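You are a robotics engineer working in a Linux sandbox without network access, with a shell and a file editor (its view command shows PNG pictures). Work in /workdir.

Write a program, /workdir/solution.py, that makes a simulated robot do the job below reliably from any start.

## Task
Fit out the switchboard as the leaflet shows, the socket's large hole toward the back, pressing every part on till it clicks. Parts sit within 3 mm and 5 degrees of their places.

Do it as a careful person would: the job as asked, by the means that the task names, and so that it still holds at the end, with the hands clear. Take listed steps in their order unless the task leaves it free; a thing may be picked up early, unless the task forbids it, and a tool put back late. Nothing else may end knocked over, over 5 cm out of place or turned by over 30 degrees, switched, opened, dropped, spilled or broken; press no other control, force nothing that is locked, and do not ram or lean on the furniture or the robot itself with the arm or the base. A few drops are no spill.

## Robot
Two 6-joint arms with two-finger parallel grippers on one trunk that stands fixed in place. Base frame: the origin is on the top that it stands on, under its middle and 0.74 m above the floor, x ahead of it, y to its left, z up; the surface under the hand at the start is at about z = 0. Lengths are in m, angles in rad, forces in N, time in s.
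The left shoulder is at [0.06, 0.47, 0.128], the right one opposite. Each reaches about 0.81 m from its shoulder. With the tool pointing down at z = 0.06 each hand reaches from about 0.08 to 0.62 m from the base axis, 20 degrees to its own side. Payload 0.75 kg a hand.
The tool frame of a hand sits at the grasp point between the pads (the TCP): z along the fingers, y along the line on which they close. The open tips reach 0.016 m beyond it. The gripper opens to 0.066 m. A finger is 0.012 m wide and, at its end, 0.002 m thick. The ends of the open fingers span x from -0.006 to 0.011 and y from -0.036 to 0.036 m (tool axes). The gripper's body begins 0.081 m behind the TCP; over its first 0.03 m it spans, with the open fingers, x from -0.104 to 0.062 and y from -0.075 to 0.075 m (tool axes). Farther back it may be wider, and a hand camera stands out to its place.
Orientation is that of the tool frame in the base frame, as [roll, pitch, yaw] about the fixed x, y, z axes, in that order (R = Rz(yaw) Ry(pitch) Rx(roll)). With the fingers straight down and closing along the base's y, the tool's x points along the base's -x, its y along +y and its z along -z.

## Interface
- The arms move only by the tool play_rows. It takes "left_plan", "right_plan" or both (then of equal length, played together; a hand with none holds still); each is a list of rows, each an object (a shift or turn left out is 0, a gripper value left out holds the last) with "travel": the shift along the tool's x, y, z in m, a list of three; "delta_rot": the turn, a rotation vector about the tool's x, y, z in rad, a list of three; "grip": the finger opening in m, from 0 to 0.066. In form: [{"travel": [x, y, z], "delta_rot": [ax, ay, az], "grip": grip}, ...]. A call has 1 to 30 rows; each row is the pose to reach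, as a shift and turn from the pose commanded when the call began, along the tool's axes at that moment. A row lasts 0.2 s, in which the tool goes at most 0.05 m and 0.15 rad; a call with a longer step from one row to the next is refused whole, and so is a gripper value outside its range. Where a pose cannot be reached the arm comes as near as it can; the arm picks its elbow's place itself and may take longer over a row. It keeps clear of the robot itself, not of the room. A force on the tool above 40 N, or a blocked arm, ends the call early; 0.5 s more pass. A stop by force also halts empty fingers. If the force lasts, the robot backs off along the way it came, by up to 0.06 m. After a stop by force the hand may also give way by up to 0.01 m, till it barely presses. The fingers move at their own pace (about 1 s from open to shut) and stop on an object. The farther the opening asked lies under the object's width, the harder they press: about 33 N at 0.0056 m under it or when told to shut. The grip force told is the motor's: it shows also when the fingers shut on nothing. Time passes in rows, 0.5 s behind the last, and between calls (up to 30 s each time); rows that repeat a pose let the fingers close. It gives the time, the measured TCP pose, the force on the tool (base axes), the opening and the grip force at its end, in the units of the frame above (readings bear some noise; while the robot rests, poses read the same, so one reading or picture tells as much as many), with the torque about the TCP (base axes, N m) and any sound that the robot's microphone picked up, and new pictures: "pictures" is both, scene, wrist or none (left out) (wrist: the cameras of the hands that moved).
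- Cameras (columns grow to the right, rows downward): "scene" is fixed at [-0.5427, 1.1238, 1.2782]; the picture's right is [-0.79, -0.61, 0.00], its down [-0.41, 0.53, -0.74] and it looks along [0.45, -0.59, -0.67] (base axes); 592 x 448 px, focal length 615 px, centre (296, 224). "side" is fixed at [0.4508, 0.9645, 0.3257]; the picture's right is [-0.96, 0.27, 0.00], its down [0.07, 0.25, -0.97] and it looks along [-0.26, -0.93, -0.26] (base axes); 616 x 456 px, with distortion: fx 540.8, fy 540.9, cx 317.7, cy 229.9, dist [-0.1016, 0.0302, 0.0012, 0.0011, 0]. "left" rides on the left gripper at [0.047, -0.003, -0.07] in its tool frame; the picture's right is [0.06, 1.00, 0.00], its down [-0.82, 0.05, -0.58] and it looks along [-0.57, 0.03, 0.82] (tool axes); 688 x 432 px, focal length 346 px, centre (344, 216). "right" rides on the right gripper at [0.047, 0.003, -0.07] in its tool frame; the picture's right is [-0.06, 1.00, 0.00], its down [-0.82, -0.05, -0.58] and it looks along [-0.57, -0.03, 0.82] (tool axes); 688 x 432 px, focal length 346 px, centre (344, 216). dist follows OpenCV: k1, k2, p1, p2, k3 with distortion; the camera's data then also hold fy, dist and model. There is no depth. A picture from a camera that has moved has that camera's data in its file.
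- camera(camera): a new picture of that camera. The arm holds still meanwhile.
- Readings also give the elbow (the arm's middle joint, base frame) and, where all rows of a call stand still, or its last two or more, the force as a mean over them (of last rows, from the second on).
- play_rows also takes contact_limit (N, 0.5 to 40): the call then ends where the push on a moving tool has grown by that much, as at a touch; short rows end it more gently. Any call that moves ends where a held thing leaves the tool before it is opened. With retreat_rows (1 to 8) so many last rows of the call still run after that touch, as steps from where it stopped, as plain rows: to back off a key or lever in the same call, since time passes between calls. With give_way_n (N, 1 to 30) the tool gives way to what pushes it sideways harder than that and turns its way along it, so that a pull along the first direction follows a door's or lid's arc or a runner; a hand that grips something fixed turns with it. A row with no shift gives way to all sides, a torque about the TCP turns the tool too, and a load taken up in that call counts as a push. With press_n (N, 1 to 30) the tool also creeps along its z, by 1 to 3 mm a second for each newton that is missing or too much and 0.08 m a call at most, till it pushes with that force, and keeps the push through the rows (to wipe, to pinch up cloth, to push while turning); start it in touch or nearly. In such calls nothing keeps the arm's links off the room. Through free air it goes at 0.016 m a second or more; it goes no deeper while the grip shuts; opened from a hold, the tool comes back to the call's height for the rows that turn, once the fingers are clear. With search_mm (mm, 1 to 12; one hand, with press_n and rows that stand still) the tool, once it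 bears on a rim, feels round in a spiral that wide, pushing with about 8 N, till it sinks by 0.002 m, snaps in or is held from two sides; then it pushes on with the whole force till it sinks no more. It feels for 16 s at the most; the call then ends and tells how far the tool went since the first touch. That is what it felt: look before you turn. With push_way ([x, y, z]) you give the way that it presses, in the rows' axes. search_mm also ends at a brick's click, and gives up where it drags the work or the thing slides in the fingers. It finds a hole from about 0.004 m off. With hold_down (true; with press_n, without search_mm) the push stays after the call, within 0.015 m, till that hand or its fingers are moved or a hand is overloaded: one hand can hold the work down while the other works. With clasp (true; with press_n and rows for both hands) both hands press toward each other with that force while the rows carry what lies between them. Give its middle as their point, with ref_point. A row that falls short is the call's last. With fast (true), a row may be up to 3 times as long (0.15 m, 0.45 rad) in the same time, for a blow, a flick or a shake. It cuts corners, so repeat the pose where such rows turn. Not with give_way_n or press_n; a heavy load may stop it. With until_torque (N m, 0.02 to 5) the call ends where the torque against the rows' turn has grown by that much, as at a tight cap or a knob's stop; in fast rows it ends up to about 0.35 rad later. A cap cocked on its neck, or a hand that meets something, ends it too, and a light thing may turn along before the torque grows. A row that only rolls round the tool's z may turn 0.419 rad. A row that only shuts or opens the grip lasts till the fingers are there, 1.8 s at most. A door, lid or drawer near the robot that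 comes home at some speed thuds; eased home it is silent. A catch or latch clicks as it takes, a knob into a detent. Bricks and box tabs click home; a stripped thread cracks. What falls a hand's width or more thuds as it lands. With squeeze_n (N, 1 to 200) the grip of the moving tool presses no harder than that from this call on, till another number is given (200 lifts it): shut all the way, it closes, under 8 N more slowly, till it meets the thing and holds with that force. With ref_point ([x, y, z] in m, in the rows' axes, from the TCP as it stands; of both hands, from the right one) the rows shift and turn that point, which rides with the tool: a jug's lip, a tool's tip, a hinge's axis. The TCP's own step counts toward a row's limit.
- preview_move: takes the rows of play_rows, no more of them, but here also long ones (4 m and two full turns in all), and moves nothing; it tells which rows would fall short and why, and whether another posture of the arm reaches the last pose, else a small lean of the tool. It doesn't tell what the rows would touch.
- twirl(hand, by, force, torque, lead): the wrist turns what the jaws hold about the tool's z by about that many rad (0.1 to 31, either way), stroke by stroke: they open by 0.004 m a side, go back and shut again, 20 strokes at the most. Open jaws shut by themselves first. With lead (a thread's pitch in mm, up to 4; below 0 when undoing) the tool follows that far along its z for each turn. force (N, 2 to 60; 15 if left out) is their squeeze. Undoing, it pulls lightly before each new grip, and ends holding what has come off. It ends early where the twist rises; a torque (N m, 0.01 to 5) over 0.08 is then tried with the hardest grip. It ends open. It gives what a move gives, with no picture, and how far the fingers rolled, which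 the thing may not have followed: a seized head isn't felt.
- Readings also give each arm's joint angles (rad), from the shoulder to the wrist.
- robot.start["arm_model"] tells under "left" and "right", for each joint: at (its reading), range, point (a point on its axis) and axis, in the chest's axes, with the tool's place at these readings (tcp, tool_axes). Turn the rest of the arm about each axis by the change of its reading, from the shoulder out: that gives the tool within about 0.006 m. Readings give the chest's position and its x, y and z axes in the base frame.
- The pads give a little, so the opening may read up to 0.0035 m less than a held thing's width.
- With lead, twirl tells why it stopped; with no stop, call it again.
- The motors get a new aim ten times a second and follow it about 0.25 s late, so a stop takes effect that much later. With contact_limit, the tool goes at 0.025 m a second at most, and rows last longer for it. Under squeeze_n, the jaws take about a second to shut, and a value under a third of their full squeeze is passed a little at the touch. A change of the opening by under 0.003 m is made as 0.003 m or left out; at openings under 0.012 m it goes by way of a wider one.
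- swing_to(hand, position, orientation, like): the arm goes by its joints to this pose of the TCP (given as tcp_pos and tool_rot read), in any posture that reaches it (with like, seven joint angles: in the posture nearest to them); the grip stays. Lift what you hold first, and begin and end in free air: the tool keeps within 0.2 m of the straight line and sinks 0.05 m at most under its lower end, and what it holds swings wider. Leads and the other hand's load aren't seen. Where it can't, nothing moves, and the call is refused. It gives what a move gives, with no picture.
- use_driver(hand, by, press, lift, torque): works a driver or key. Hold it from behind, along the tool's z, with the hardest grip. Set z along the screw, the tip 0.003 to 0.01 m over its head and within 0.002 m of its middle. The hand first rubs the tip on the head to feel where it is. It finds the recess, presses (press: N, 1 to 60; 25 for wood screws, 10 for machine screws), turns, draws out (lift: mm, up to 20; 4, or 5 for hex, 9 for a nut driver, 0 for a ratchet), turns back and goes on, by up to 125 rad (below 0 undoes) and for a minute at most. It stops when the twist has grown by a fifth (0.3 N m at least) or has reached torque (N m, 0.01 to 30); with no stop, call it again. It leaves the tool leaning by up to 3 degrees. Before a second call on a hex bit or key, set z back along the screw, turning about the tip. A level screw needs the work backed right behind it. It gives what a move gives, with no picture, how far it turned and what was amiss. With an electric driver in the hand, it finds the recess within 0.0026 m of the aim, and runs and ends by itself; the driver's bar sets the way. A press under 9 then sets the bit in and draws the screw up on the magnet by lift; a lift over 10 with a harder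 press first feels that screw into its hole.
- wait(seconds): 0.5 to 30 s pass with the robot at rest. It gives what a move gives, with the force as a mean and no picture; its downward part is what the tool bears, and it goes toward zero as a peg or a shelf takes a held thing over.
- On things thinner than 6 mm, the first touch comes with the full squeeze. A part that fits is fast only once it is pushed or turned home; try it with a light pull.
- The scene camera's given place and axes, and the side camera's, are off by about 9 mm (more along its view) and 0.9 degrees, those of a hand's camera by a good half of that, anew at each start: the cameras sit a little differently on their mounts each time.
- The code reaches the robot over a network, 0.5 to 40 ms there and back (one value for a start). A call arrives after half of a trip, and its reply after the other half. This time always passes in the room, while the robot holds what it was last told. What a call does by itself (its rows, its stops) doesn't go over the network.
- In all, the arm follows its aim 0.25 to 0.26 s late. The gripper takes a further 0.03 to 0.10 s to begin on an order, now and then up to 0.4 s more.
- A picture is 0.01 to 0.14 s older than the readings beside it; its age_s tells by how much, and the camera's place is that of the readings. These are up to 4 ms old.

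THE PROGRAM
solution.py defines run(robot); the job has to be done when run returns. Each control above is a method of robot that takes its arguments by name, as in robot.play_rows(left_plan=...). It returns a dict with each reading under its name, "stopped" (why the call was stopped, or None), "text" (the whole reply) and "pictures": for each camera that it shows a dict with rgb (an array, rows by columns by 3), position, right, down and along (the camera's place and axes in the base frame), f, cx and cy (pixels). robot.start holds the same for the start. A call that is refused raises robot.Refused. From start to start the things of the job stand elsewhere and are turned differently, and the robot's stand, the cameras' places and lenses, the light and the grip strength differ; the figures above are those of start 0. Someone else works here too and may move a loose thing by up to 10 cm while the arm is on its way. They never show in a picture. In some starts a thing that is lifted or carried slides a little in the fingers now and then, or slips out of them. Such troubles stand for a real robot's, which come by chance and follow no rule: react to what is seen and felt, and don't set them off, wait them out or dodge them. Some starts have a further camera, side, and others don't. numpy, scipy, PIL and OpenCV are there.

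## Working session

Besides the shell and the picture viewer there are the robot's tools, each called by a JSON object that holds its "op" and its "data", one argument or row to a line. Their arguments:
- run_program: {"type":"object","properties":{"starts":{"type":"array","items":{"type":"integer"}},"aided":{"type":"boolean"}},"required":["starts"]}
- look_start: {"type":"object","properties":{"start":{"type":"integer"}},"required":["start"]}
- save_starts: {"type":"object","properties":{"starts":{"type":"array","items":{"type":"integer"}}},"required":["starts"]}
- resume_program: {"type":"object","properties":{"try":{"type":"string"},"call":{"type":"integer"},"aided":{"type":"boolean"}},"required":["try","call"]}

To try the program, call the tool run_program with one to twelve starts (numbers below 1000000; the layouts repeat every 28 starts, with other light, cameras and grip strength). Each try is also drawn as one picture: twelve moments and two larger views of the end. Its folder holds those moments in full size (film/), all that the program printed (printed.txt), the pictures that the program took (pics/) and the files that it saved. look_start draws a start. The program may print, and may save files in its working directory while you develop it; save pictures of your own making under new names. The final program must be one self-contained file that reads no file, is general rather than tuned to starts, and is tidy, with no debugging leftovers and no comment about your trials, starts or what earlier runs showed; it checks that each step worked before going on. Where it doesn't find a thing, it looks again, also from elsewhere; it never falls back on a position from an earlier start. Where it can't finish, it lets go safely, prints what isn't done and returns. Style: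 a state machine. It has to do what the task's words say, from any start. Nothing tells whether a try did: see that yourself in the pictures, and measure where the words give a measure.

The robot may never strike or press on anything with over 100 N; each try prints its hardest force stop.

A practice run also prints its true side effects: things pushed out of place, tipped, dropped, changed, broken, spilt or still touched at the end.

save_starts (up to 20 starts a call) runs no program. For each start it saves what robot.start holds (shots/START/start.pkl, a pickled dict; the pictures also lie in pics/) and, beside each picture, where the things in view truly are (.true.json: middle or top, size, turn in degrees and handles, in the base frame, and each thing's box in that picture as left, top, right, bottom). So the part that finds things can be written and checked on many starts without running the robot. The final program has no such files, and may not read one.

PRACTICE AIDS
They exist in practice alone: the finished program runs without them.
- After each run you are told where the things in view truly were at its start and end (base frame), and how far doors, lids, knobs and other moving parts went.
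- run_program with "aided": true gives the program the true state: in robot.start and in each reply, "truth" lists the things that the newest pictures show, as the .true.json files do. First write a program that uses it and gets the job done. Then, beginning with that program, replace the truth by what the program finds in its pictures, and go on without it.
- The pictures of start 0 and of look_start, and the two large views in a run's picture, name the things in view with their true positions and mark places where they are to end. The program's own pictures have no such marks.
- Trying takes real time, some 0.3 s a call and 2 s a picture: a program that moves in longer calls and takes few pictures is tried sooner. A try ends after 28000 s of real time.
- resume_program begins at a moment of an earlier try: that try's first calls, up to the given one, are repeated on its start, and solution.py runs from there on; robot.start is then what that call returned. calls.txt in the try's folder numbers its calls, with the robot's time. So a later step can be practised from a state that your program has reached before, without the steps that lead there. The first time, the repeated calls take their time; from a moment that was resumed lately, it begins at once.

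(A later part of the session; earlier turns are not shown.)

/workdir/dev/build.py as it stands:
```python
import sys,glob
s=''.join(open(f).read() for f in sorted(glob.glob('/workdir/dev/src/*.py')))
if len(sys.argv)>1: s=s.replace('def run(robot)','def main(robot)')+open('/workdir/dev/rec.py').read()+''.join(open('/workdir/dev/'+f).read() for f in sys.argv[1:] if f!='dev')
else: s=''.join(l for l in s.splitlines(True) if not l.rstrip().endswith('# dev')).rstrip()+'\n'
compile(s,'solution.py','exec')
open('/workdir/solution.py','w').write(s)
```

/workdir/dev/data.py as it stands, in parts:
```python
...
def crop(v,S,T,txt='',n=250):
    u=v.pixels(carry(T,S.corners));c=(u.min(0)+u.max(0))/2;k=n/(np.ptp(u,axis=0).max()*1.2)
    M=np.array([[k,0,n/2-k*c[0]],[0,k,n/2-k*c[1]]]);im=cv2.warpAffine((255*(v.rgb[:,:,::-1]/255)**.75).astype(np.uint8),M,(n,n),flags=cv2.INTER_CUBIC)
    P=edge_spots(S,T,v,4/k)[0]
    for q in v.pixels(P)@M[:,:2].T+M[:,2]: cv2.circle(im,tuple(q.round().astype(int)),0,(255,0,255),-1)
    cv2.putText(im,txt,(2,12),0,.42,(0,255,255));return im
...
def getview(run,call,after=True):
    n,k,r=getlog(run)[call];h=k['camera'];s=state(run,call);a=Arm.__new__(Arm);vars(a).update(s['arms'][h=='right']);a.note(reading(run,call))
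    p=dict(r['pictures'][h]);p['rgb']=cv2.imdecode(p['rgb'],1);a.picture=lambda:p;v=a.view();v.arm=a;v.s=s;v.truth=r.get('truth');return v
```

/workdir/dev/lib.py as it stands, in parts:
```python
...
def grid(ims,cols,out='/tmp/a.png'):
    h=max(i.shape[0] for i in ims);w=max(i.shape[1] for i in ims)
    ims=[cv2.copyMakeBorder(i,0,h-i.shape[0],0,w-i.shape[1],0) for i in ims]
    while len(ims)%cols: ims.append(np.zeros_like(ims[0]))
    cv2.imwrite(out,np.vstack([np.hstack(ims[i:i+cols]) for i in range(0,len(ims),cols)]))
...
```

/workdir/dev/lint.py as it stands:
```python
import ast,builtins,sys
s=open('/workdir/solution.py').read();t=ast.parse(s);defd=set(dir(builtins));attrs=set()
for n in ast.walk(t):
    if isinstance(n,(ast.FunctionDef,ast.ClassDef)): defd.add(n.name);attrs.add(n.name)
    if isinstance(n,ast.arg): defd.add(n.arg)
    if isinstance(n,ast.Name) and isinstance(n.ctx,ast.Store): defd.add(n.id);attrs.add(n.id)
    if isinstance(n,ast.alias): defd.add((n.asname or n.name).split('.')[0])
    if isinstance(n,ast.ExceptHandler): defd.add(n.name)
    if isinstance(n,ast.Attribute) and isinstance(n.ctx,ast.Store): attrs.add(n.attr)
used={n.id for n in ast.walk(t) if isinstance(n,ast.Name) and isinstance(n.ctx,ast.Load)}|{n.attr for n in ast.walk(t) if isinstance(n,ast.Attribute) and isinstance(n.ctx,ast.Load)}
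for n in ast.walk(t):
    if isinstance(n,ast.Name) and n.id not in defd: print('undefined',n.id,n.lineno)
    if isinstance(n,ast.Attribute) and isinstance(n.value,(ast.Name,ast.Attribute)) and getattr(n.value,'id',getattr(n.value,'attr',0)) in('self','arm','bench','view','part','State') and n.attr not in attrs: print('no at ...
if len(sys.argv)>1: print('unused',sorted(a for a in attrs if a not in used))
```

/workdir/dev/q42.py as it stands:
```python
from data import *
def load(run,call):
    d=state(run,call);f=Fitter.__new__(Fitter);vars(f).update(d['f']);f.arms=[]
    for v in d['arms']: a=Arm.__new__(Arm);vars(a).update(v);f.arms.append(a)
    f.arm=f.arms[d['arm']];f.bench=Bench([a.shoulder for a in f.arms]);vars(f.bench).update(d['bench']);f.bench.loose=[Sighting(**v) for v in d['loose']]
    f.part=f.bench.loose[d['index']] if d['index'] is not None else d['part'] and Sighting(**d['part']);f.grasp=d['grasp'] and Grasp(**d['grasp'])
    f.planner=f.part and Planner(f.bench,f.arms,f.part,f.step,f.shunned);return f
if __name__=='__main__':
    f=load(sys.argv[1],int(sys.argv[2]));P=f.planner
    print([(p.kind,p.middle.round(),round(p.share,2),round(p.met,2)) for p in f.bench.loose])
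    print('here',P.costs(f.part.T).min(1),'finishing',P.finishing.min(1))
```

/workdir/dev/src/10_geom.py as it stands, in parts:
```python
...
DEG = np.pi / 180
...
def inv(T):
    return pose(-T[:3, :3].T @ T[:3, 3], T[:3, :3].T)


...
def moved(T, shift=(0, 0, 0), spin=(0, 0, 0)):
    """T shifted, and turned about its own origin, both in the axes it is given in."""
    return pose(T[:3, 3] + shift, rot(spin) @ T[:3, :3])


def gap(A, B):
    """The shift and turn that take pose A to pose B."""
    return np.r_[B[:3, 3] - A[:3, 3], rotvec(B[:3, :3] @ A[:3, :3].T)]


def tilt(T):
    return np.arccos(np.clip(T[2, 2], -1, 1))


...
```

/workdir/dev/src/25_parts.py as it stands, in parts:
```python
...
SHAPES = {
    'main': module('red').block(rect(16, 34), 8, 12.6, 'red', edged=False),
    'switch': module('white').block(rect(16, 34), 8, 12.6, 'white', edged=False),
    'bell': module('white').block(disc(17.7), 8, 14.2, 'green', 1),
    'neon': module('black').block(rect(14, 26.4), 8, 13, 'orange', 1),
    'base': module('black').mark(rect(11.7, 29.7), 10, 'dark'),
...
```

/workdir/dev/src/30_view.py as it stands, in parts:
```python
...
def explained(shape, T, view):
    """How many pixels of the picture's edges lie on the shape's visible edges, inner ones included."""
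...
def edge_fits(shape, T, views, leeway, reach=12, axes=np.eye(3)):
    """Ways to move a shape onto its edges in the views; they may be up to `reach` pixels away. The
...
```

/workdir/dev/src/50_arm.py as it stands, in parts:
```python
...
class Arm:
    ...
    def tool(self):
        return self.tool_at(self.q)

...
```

```bash
cd /workdir/runs; grep -B14 -m1 "do not agree" 049_start2048/notes.txt | grep -E "box|errors" | grep -v find_box | cut -c1-200; grep errors 049_start*/notes.txt | awk '{print $1,$NF}' | tr '\n' ' '; echo; grep -B8 -A3 "did not close" 049_start2045/notes.txt | cut -c1-170; grep -B62 "does not enter" 049_start2045/notes.txt | grep -E "peck|edge|hold|unclick" | cut -c1-170;  grep -B8 "STOP" 049_start2048/notes.txt | cut -c1-170
```

```text
[33]    box [284.1   6.2  34. ]
[35]    box [284.9   7.8  38.9]
[37]    box [289.3   9.2  42.4]
[39]    box [285.6   4.4  34.2]
[41]    box [285.9   4.4  34.6]
[43]    box [284.9   2.8  32.8]
[43]    errors [[-15.6   4.7 -18.7  38.6   8.4  14.4  -0.3   2.5   2.5]
[43] TROUBLE the views of the box do not agree
049_start2045/notes.txt:[43] 3.1] 049_start2046/notes.txt:[43] 2.5] 049_start2047/notes.txt:[43] 2.5] 049_start2048/notes.txt:[43] 2.5] 049_start2048/notes.txt:[89] 2.8] 049_start2049/notes.txt:[43] 4.3] 049_start2050/notes.txt:[43] 2.5] 049_start2051/notes.txt:[43] 2.8] 049_start2052/notes.txt:[43] 3.1] 049_start2053/notes.txt:[43] 3.1] 049_start2054/notes.txt:[43] 2.9] 
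[328]    examine knob t90 5603 0.80; switch t96 13666 0.64; switch t84 27728 0.85; switch t94 25877 0.85;
[328]    close switch [239.7 426.4  13.2] tilt 84 share 0.32 met 0.85 | true switch [-5.7 -3.4 -0.2] t103 y82
[328] == PLAN 6 switch left t=0 wall=783
[328]    plan cost 46.2 (here 7.7, direct inf)
[329] == PICK 6 switch left t=573 wall=801
[331]    second look [ 1.   0.6 -2.3  2.4  2.   0. ] 0.70
[334]    at grasp [ 0.5 -0.   3.   0.2 -0.2 -0.8] 41.6
[335]    width 31.3 27.6
[336] TROUBLE the fingers did not close on the switch as they should
[336] == RECOVER 6 switch left t=581 wall=810
[338] == CHOOSE 6 switch left t=584 wall=812
[338] == INSPECT 6 switch left t=584 wall=812
[409]    hold [ 0.4  0.1 -0.1  0.   8.3  0. ] 0.80 | true switch [-6.7 -0.   2.5] t1 y88
[411]    hold [ 0.6  0.2  0.5 -0.  12.3  0.1] 0.89 | true switch [-7.   0.3  3.3] t10 y88
[414]    peck [-0.5 -0.2] [ 2.5 -0.7 11.4] from [ 0.6  0.5 19.7  1.5 -0.1  0.1] [ 1.2 -2.9  3.9]
[415]    edge 0 [ 3.7 -0.   7.8] [ 1.4 -3.8 14.3]
[417]    edge 1 [ 4.1 -0.1  7.6] [ 1.8 -3.8 12.9]
[419]    edge 2 [ 2.4  0.3 10.6] [ 2.8 -8.4 -1. ]
[421]    edge 3 [ 4.1 -0.1  7.4] [ 0.8 -1.3 13.5]
[423]    edge 4 [3.8 0.1 8.3] [-0.7 -0.2  9. ]
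[426]    hold [ 0.  -0.1  0.1 -0.  -0.   0. ] 0.60 | true switch [-7.3 -0.2  3.5] t22 y89
[429]    peck [-1.  -0.4] [ 2.4 -1.5 14.1] from [-0.5  0.4 19.4  1.4 -0.1  0. ] [ 1.3 -3.7 13.4]
[432]    hold [ 0.  -0.2 -0.1 -0.  -0.3  0. ] 0.66 | true switch [-7.  -0.6  3.2] t22 y88
[435]    peck [-1.8  0.1] [ 2.5 -0.2 11.5] from [-0.2  0.6 19.9  1.2  0.   0.2] [ 1.3 -5.6  4.4]
[436]    edge 0 [ 3.2 -0.1  8.4] [ 0.7 -5.7 13. ]
[438]    edge 1 [ 4.1 -0.4  7.1] [-1.   1.8 10.9]
[440]    edge 2 [ 2.4 -0.4  8.7] [-1.2  0.5  8.6]
[442]    edge 3 [4.2 0.2 7.2] [ 0.5 -3.1 13.5]
[444]    edge 4 [ 2.5 -0.6  8.9] [-0.7 -1.3 11.3]
[447]    hold [-0.   0.1  0.1 -0.  -0.   0. ] 0.61 | true switch [-6.5 -0.3  3.4] t22 y88
[456]    peck [-2.   0.5] [ 1.6  1.4 17.7] from [ 1.   0.5 19.1  1.4 -0.1 -0.3] [-0.7  0.9 11. ]
[459]    hold [-0.2 -0.   0.5 -0.  -0.   0. ] 0.62 | true switch [-6.7 -0.7  4.4] t22 y89
[468]    peck [-2.  0.] [ 1.9 -0.2 16.6] from [ 0.3  1.3 20.6  1.4 -0.1 -0.2] [ 0.7 -4.5  9.7]
[471]    hold [-0.   0.  -0.  -0.  -1.6  0.1] 0.70 | true switch [-7.4 -0.6  4.4] t25 y88
[474]    peck [-2.  0.] [ 1.8  1.3 16.6] from [ 0.7  1.3 20.4  1.2 -0.2 -0. ] [ 0.8 -4.  15.2]
[477]    hold [ 0.   0.1 -0.  -0.  -0.   0.1] 0.63 | true switch [-6.6 -0.1  4.4] t23 y89
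[480]    peck [-2.  -0.7] [ 2.6 -2.2 13.4] from [-0.5  0.5 19.4  1.3 -0.1 -0.4] [-2.3  4.3  5.8]
[483]    hold [ 0.  -0.  -0.  -0.   0.   0.1] 0.61 | true switch [-7.8 -0.2  3.6] t23 y88
[486]    peck [-2.  -0.2] [ 1.5  0.9 17.3] from [ 0.8  1.4 20.4  1.5 -0.4  0.2] [ 0.6 -2.2 13. ]
[489]    hold [-0.3 -0.   0.2 -0.  -3.9  0. ] 0.71 | true switch [-7.   0.3  5.9] t31 y89
[492]    peck [-2.  -0.9] [ 2.7 -0.2 15.1] from [-1.4  1.2 19.1  1.2  0.1 -0.1] [ 1.7 -5.4  9.2]
[313]    plan cost 3.0 (here 0.6, direct 3.0)
[314] == PICK 5 socket left t=606 wall=728
[316]    second look [ 0.1 -0.1 -0.2 -0.1  0.1 -0.1] 0.93
[319]    at grasp [ 0.7  0.6 -0.4 -0.1  0.   0.1] 59.0
[320]    width 43.7 45.0
[321] == CARRY 5 socket left t=616 wall=738
[322]    hold [-1.4  0.   1.7  0.1  1.7 -0. ] 0.82 | true socket [-2.6  2.5 -0.2] t3 y-90
[322] == ALIGN 5 socket left t=0 wall=739
[323]    STOP stopped in row 9 (left hand): the held thing left the tool; the commanded pose is now the measured one t: 619.1
```

```bash
cd /workdir/dev; sed -n '/^\[39[0-9]\]/,/^\[411\]/p' ../runs/049_start2045/notes.txt | grep -E "hold|peck|==|grasp" | cut -c1-150 | tail -22; cat > q81.py <<'EOF'
from q42 import *
np.set_printoptions(precision=1,suppress=True)
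run=sys.argv[1];ims=[]
for c in map(int,sys.argv[2:]):
    f=load(run,c-1);v=getview(run,c);tool=v.arm.tool;v.screens=[(f.bench.board,f.bench.box)];S=SHAPES[f.part.kind];T=tool@f.hold;axes=tool[:3,:3]
    out=[]
    for pitch in (0,-12,12,-24,24):
        start=moved(T,spin=axes[:,1]*pitch*DEG)
        fits=edge_fits(S,start,[v],(2,0.4,1.5,0.25,4 if pitch else .12,0.25),14,axes)
        b=max(fits,key=lambda x:explained(S,x[1],v)*x[2]);out.append(b)
        print(c,pitch,(inv(tool)[:3,:3]@gap(T,b[1]).reshape(2,3).T).T.ravel()*(1,1,1,57,57,57),'tilt %.0f met %.2f expl %.0f'%(tilt(b[1])/DEG,b[2],explained(S,b[1],v)))
        ims.append(crop(v,S,b[1],'%d p%d'%(c,pitch)))
grid(ims,5)
EOF
python3 q81.py 049_start2045 426 471 489
```

```text
[390] == VERIFY 6 switch left t=677 wall=923
[392] == CHOOSE 6 switch left t=0 wall=924
[392] == INSPECT 7 switch left t=0 wall=924
[396] == PLAN 7 switch left t=0 wall=931
[397] == PICK 7 switch left t=689 wall=932
[403]    at grasp [-0.   1.2 -1.1 -0.1 -0.   0.2] 59.0
[405] == CARRY 7 switch left t=704 wall=946
[406]    hold [-0.3 -0.2  0.7 -0.1  0.2  0.1] 0.96 | true switch [-4.3 -4.6  1.1] t69 y88
[406] == ALIGN 7 switch left t=0 wall=947
[409]    hold [ 0.4  0.1 -0.1  0.   8.3  0. ] 0.80 | true switch [-6.7 -0.   2.5] t1 y88
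[409] == INSERT 7 switch left t=0 wall=954
[411]    hold [ 0.6  0.2  0.5 -0.  12.3  0.1] 0.89 | true switch [-7.   0.3  3.3] t10 y88
426 0 [ 0.  -0.1  0.1 -0.  -0.   0. ] tilt 2 met 0.60 expl 421
426 -12 [ -0.6   0.1  -0.2  -0.  -12.1   0. ] tilt 14 met 0.90 expl 295
426 12 [ 2.1 -0.1 -0.6 -0.  17.7  0.1] tilt 16 met 0.83 expl 304
426 -24 [ -0.6  -0.1  -2.   -0.  -21.7   0.1] tilt 23 met 0.89 expl 306
426 24 [ 1.4 -0.  -1.2 -0.  24.9  0.1] tilt 23 met 0.65 expl 169
471 0 [-0.3  0.1  0.9 -0.  -0.   0.1] tilt 2 met 0.58 expl 437
471 -12 [ -0.1  -0.   -1.3  -0.1 -11.7   0.1] tilt 13 met 0.92 expl 303
471 12 [ 1.  -0.3 -0.3 -0.1  9.4  0.1] tilt 8 met 0.61 expl 300
471 -24 [ -0.2  -0.1  -3.   -0.1 -21.7   0.1] tilt 24 met 0.92 expl 311
471 24 [ 2.2 -0.3  0.9 -0.  21.8  0. ] tilt 20 met 0.66 expl 407
489 0 [-0.   0.   0.1 -0.  -0.   0. ] tilt 1 met 0.60 expl 390
489 -12 [ -0.    0.1  -1.3   0.  -10.2  -0. ] tilt 12 met 0.89 expl 314
489 12 [ 2.2 -0.1 -0.3 -0.  20.5  0.1] tilt 19 met 0.83 expl 301
489 -24 [ -0.5   0.   -3.1  -0.  -22.5   0. ] tilt 24 met 0.88 expl 312
489 24 [ 2.   0.1 -1.8 -0.  26.1  0.1] tilt 25 met 0.62 expl 146
```

View /tmp/a.png

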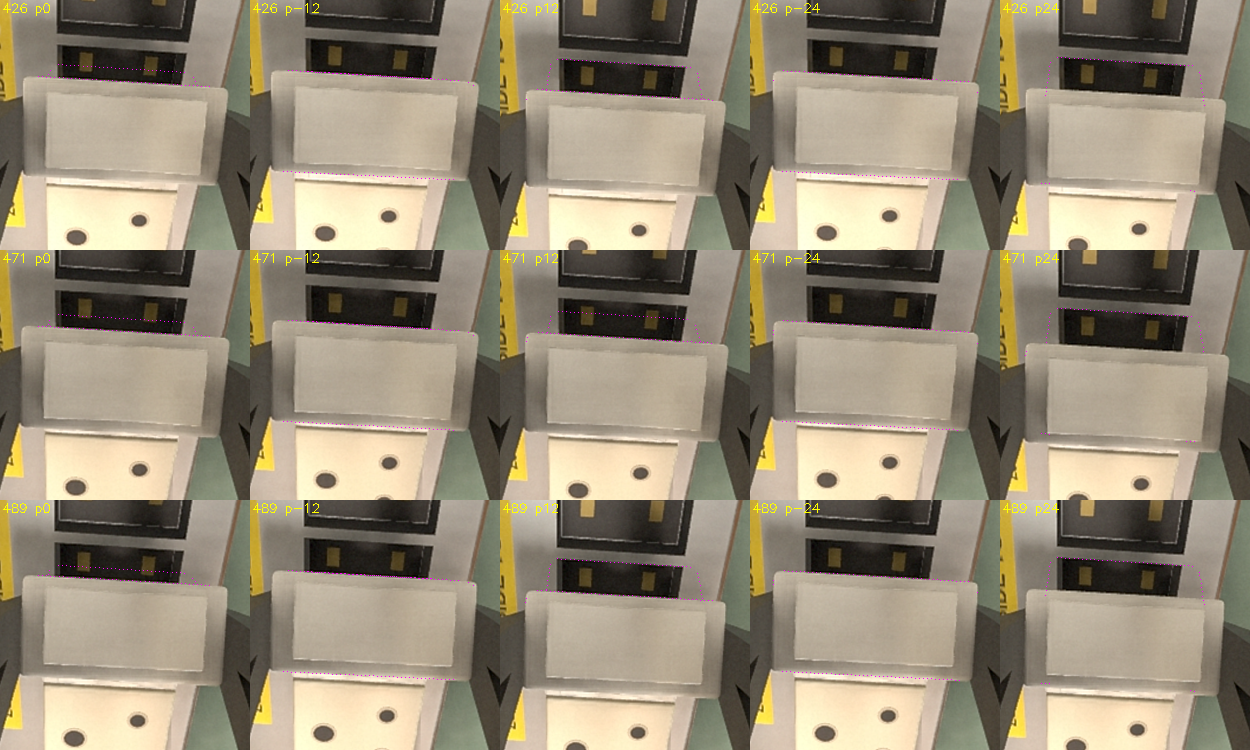

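```bash
cd /workdir/dev; cat h1.py; sed -n 150,232p src/30_view.py; grep -c "does not enter" ../runs/0{24,25,29,37,49}*/notes.txt | grep -v ":0"
```

```text
# chain test of find_held: python3 h1.py TAG ; hold changes over the first 3 looks after a pick
from ds import *
from multiprocessing import Pool
cv2.setNumThreads(1)
def one(f):
    out=[];key=None
    for o in pickle.load(open(f,'rb')):
        s=o['s']
        if not o['role'].startswith('hold') or s['f']['hold'] is None: continue
        k=s['part']['kind'];S=SHAPES[k];kk=(s['f']['width'],s['f']['step'],tuple(s['part']['T'][:3,3]))
        if kk!=key: key=kk;H0=H=s['f']['hold'];n=0;t0=tilt(s['part']['T'])/DEG;ok=o['role']=='hold_CARRY'
        n+=1
        if n>3 or not ok: continue
        v=V(o);b=bench_of(s);v.screens=[(b.board,b.box)];tool=o['tool'];axes=tool[:3,:3]
        T,met=find_held(v,S,tool@H,axes,4 if n==1 else 1.5);sk=askew(gap(tool@H,T),axes);H=clamped(inv(tool)@T,Grasp(**s['grasp']))
        t=true_of(o,carry(T,S.middle))
        out.append(dict(run=o['run'],call=o['call'],kind=k,n=n,t0=t0,d=gap(H0,H)*(1,1,1,57.3,57.3,57.3),met=met,t=tilt(tool@H)/DEG,tt=t['tilt'],askew=sk))
    return out
if __name__=='__main__':
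    if len(sys.argv)<3:
        with Pool(2) as p: R=sum(p.map(one,sorted(glob.glob('/tmp/ds_0*.pkl')),1),[])
        pickle.dump(R,open('/tmp/h1_%s.pkl'%sys.argv[1],'wb'))
    R=pickle.load(open('/tmp/h1_%s.pkl'%sys.argv[1],'rb'));np.set_printoptions(precision=1)
    for k in sorted({r['kind'] for r in R}):
        for lev in (1,0):
            rs=[r for r in R if r['kind']==k and (r['t0']<1.5)==lev]
            if rs:
                e=np.array([abs(r['t']-r['tt']) for r in rs]);d=np.array([r['d'][[0,2,4]] for r in rs])
                print('%-9s'%k,'level' if lev else 'other',len(rs),'tilt err 50/90/100',np.percentile(e,[50,90,100]),'n>2:',(e>2).sum(),'d med',np.median(d,0),'sd',d.std(0),'met',np.percentile([r['met'] for r in rs],[0,10,50]).round(2).tolist(),'askew',sum(r['askew'] for r in rs))

def edge_evidence(shape, T, views, reach, pitch=3.0):
    """For each edge spot: how it moves across its edge as the shape moves; and, every half pixel
    across the edge, how steeply the picture changes and how well the colours there suit this edge."""
    steps = np.arange(-reach - 2, reach + 2.1, 0.5)
    evidence = [(np.zeros((0, 6)), *np.zeros((2, 0, len(steps) - 8)))]
    for view in views:
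        points, normals, colours = edge_spots(shape, T, view, pitch)
        if not len(points):
            continue
        local = carry(inv(view.camera), points)
        way = np.c_[normals, -(normals * local[:, :2]).sum(1) / local[:, 2]] * view.focal / local[:, 2:]
        way = way @ view.camera[:3, :3].T
        line = (view.pixels(points)[:, None] + steps[:, None] * normals[:, None]).astype(np.float32)
        aside = (normals[:, None, ::-1] * (1, -1)).astype(np.float32)
        profile = sum(cv2.remap(view.rgb, line + k * aside, None, cv2.INTER_LINEAR, borderMode=cv2.BORDER_REPLICATE)
                      for k in (-1, 0, 1)) / 3
        grain = np.sqrt(profile[:, 4:-4].mean(2) / 100 + 0.2)
        slope = np.linalg.norm(profile[:, 5:-3] - profile[:, 3:-5], axis=2) / grain
        at = np.clip(line.round().astype(int), 0, np.array(view.blind.shape[::-1]) - 1)
        like = view.likeness[colours[:, None], at[..., 1], at[..., 0]]
        evidence.append((np.c_[way, np.cross(points - T[:3, 3], way)], slope, like[:, :-8] * (1 - 0.7 * like[:, 8:])))
    return [np.vstack(column) for column in zip(*evidence)]


def seek_edges(shape, T, views, stiffness, reach):
    """Poses near T at which most edge spots fall on edges, looked for by random tries; from one to
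    the next, colour counts less."""
    motion, slope, like = edge_evidence(shape, T, views, reach, 5)
    if len(motion) < 8:
        return
    motion, slope, like = (column[::len(motion) // 150 + 1] for column in (motion, slope, like))
    random = np.random.default_rng(0)
    for trust in (0.9, 0.7, 0.4, 0.0):
        suits, best = slope / (slope + 12) * (1 - trust + trust * like), np.zeros((1, 6))
        for width in (reach / 2, reach / 5, reach / 10 + 0.5, 1.0):
            spread = np.linalg.cholesky(np.linalg.inv(stiffness + motion.T @ motion / len(motion) / width ** 2 * 3))
            tries = np.vstack([best, np.repeat(best, 1600 // len(best), 0) + random.normal(size=(1600, 6)) @ spread.T])
            blur = 0.4 * width + 0.6
            soft = cv2.GaussianBlur(cv2.dilate(suits, np.ones((1, 2 * int(blur) + 1))), (4 * int(blur) + 1, 1), blur)
            at = np.clip((tries @ motion.T + reach) * 2 + 0.5, 0, 4 * reach).astype(int)
            scores = soft[np.arange(len(motion)), at].mean(1) - 0.004 * ((tries @ stiffness) * tries).sum(1)
            best = tries[np.argsort(-scores)[:20]]
        yield moved(T, best[0, :3], best[0, 3:])


def settle_on_edges(shape, T, views, stiffness, prior):
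    """Draws a shape onto the nearest edges. Gives a score, the pose and the share of edges met."""
    steps = np.arange(-5, 5.1, 0.5)
    for spread in (2, 1.5, 1, 1):
        motion, slope, like = edge_evidence(shape, T, views, 6)
        if len(motion) < 12:
            return -1.0, prior, 0.0
        peaks = (slope[:, 2:-2] >= slope[:, 3:-1]) & (slope[:, 2:-2] > slope[:, 1:-3])
        score = peaks * (slope / (slope + 12) * (0.12 + like))[:, 2:-2] * np.exp(-0.5 * (steps / spread) ** 2)
        rows, best = np.arange(len(score)), score.argmax(1)
        before, peak, after = (slope[rows, best + k] for k in (0, 2, 4))
        offset = steps[best] + np.clip((before - after) / (2 * (before - 2 * peak + after) - 1e-6), -0.5, 0.5)
        clear, step = (score.max(1) > 0.003) * peak ** 2 / (peak ** 2 + 64), np.zeros(6)
        for _ in range(4):
            weighted = motion.T * clear / (1 + ((offset - motion @ step) / (0.6 * spread)) ** 2)
            step = np.linalg.solve(stiffness + weighted @ motion, stiffness @ gap(T, prior) + weighted @ offset)
        T = moved(T, step[:3], step[3:])
    met, strayed = clear * (abs(offset - motion @ step) < 0.9), gap(prior, T)
    return np.mean(met * (0.6 + 0.4 * like[rows, best + 2])) - 0.004 * strayed @ stiffness @ strayed, T, met.mean()


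def edge_fits(shape, T, views, leeway, reach=12, axes=np.eye(3)):
    """Ways to move a shape onto its edges in the views; they may be up to `reach` pixels away. The
    leeway (mm and degrees, in the given axes) holds it back."""
    scaled = np.kron(np.eye(2), axes) / (np.array(leeway) * (1, 1, 1, DEG, DEG, DEG))
    stiffness = scaled @ scaled.T
    starts = [T, *seek_edges(shape, T, views, stiffness, reach)]
    return [settle_on_edges(shape, start, views, stiffness, T) for start in starts]


def fit_edges(*args):
    """The best of these: the pose, and the share of edges met."""
    return max(edge_fits(*args), key=lambda fit: fit[0])[1:]


class Window:
    """A shrunken part of a view in which painted shapes are compared with the colours seen."""
../runs/024_start10/notes.txt:1
../runs/037_start249/notes.txt:1
../runs/037_start261/notes.txt:1
../runs/049_start2045/notes.txt:1
```

```bash
cd /workdir/dev; python3 build.py; python3 lint.py u; wc /workdir/solution.py; cp /workdir/solution.py /workdir/dev/final_050.py
```

```text
unused ['_', '__init__', 'align', 'calibrate', 'choose', 'finish', 'insert', 'inspect', 'pick', 'plan', 'press', 'recover', 'search', 'search_box', 'survey', 'tamp', 'verify']
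  2036  12699 100167 /workdir/solution.py
```

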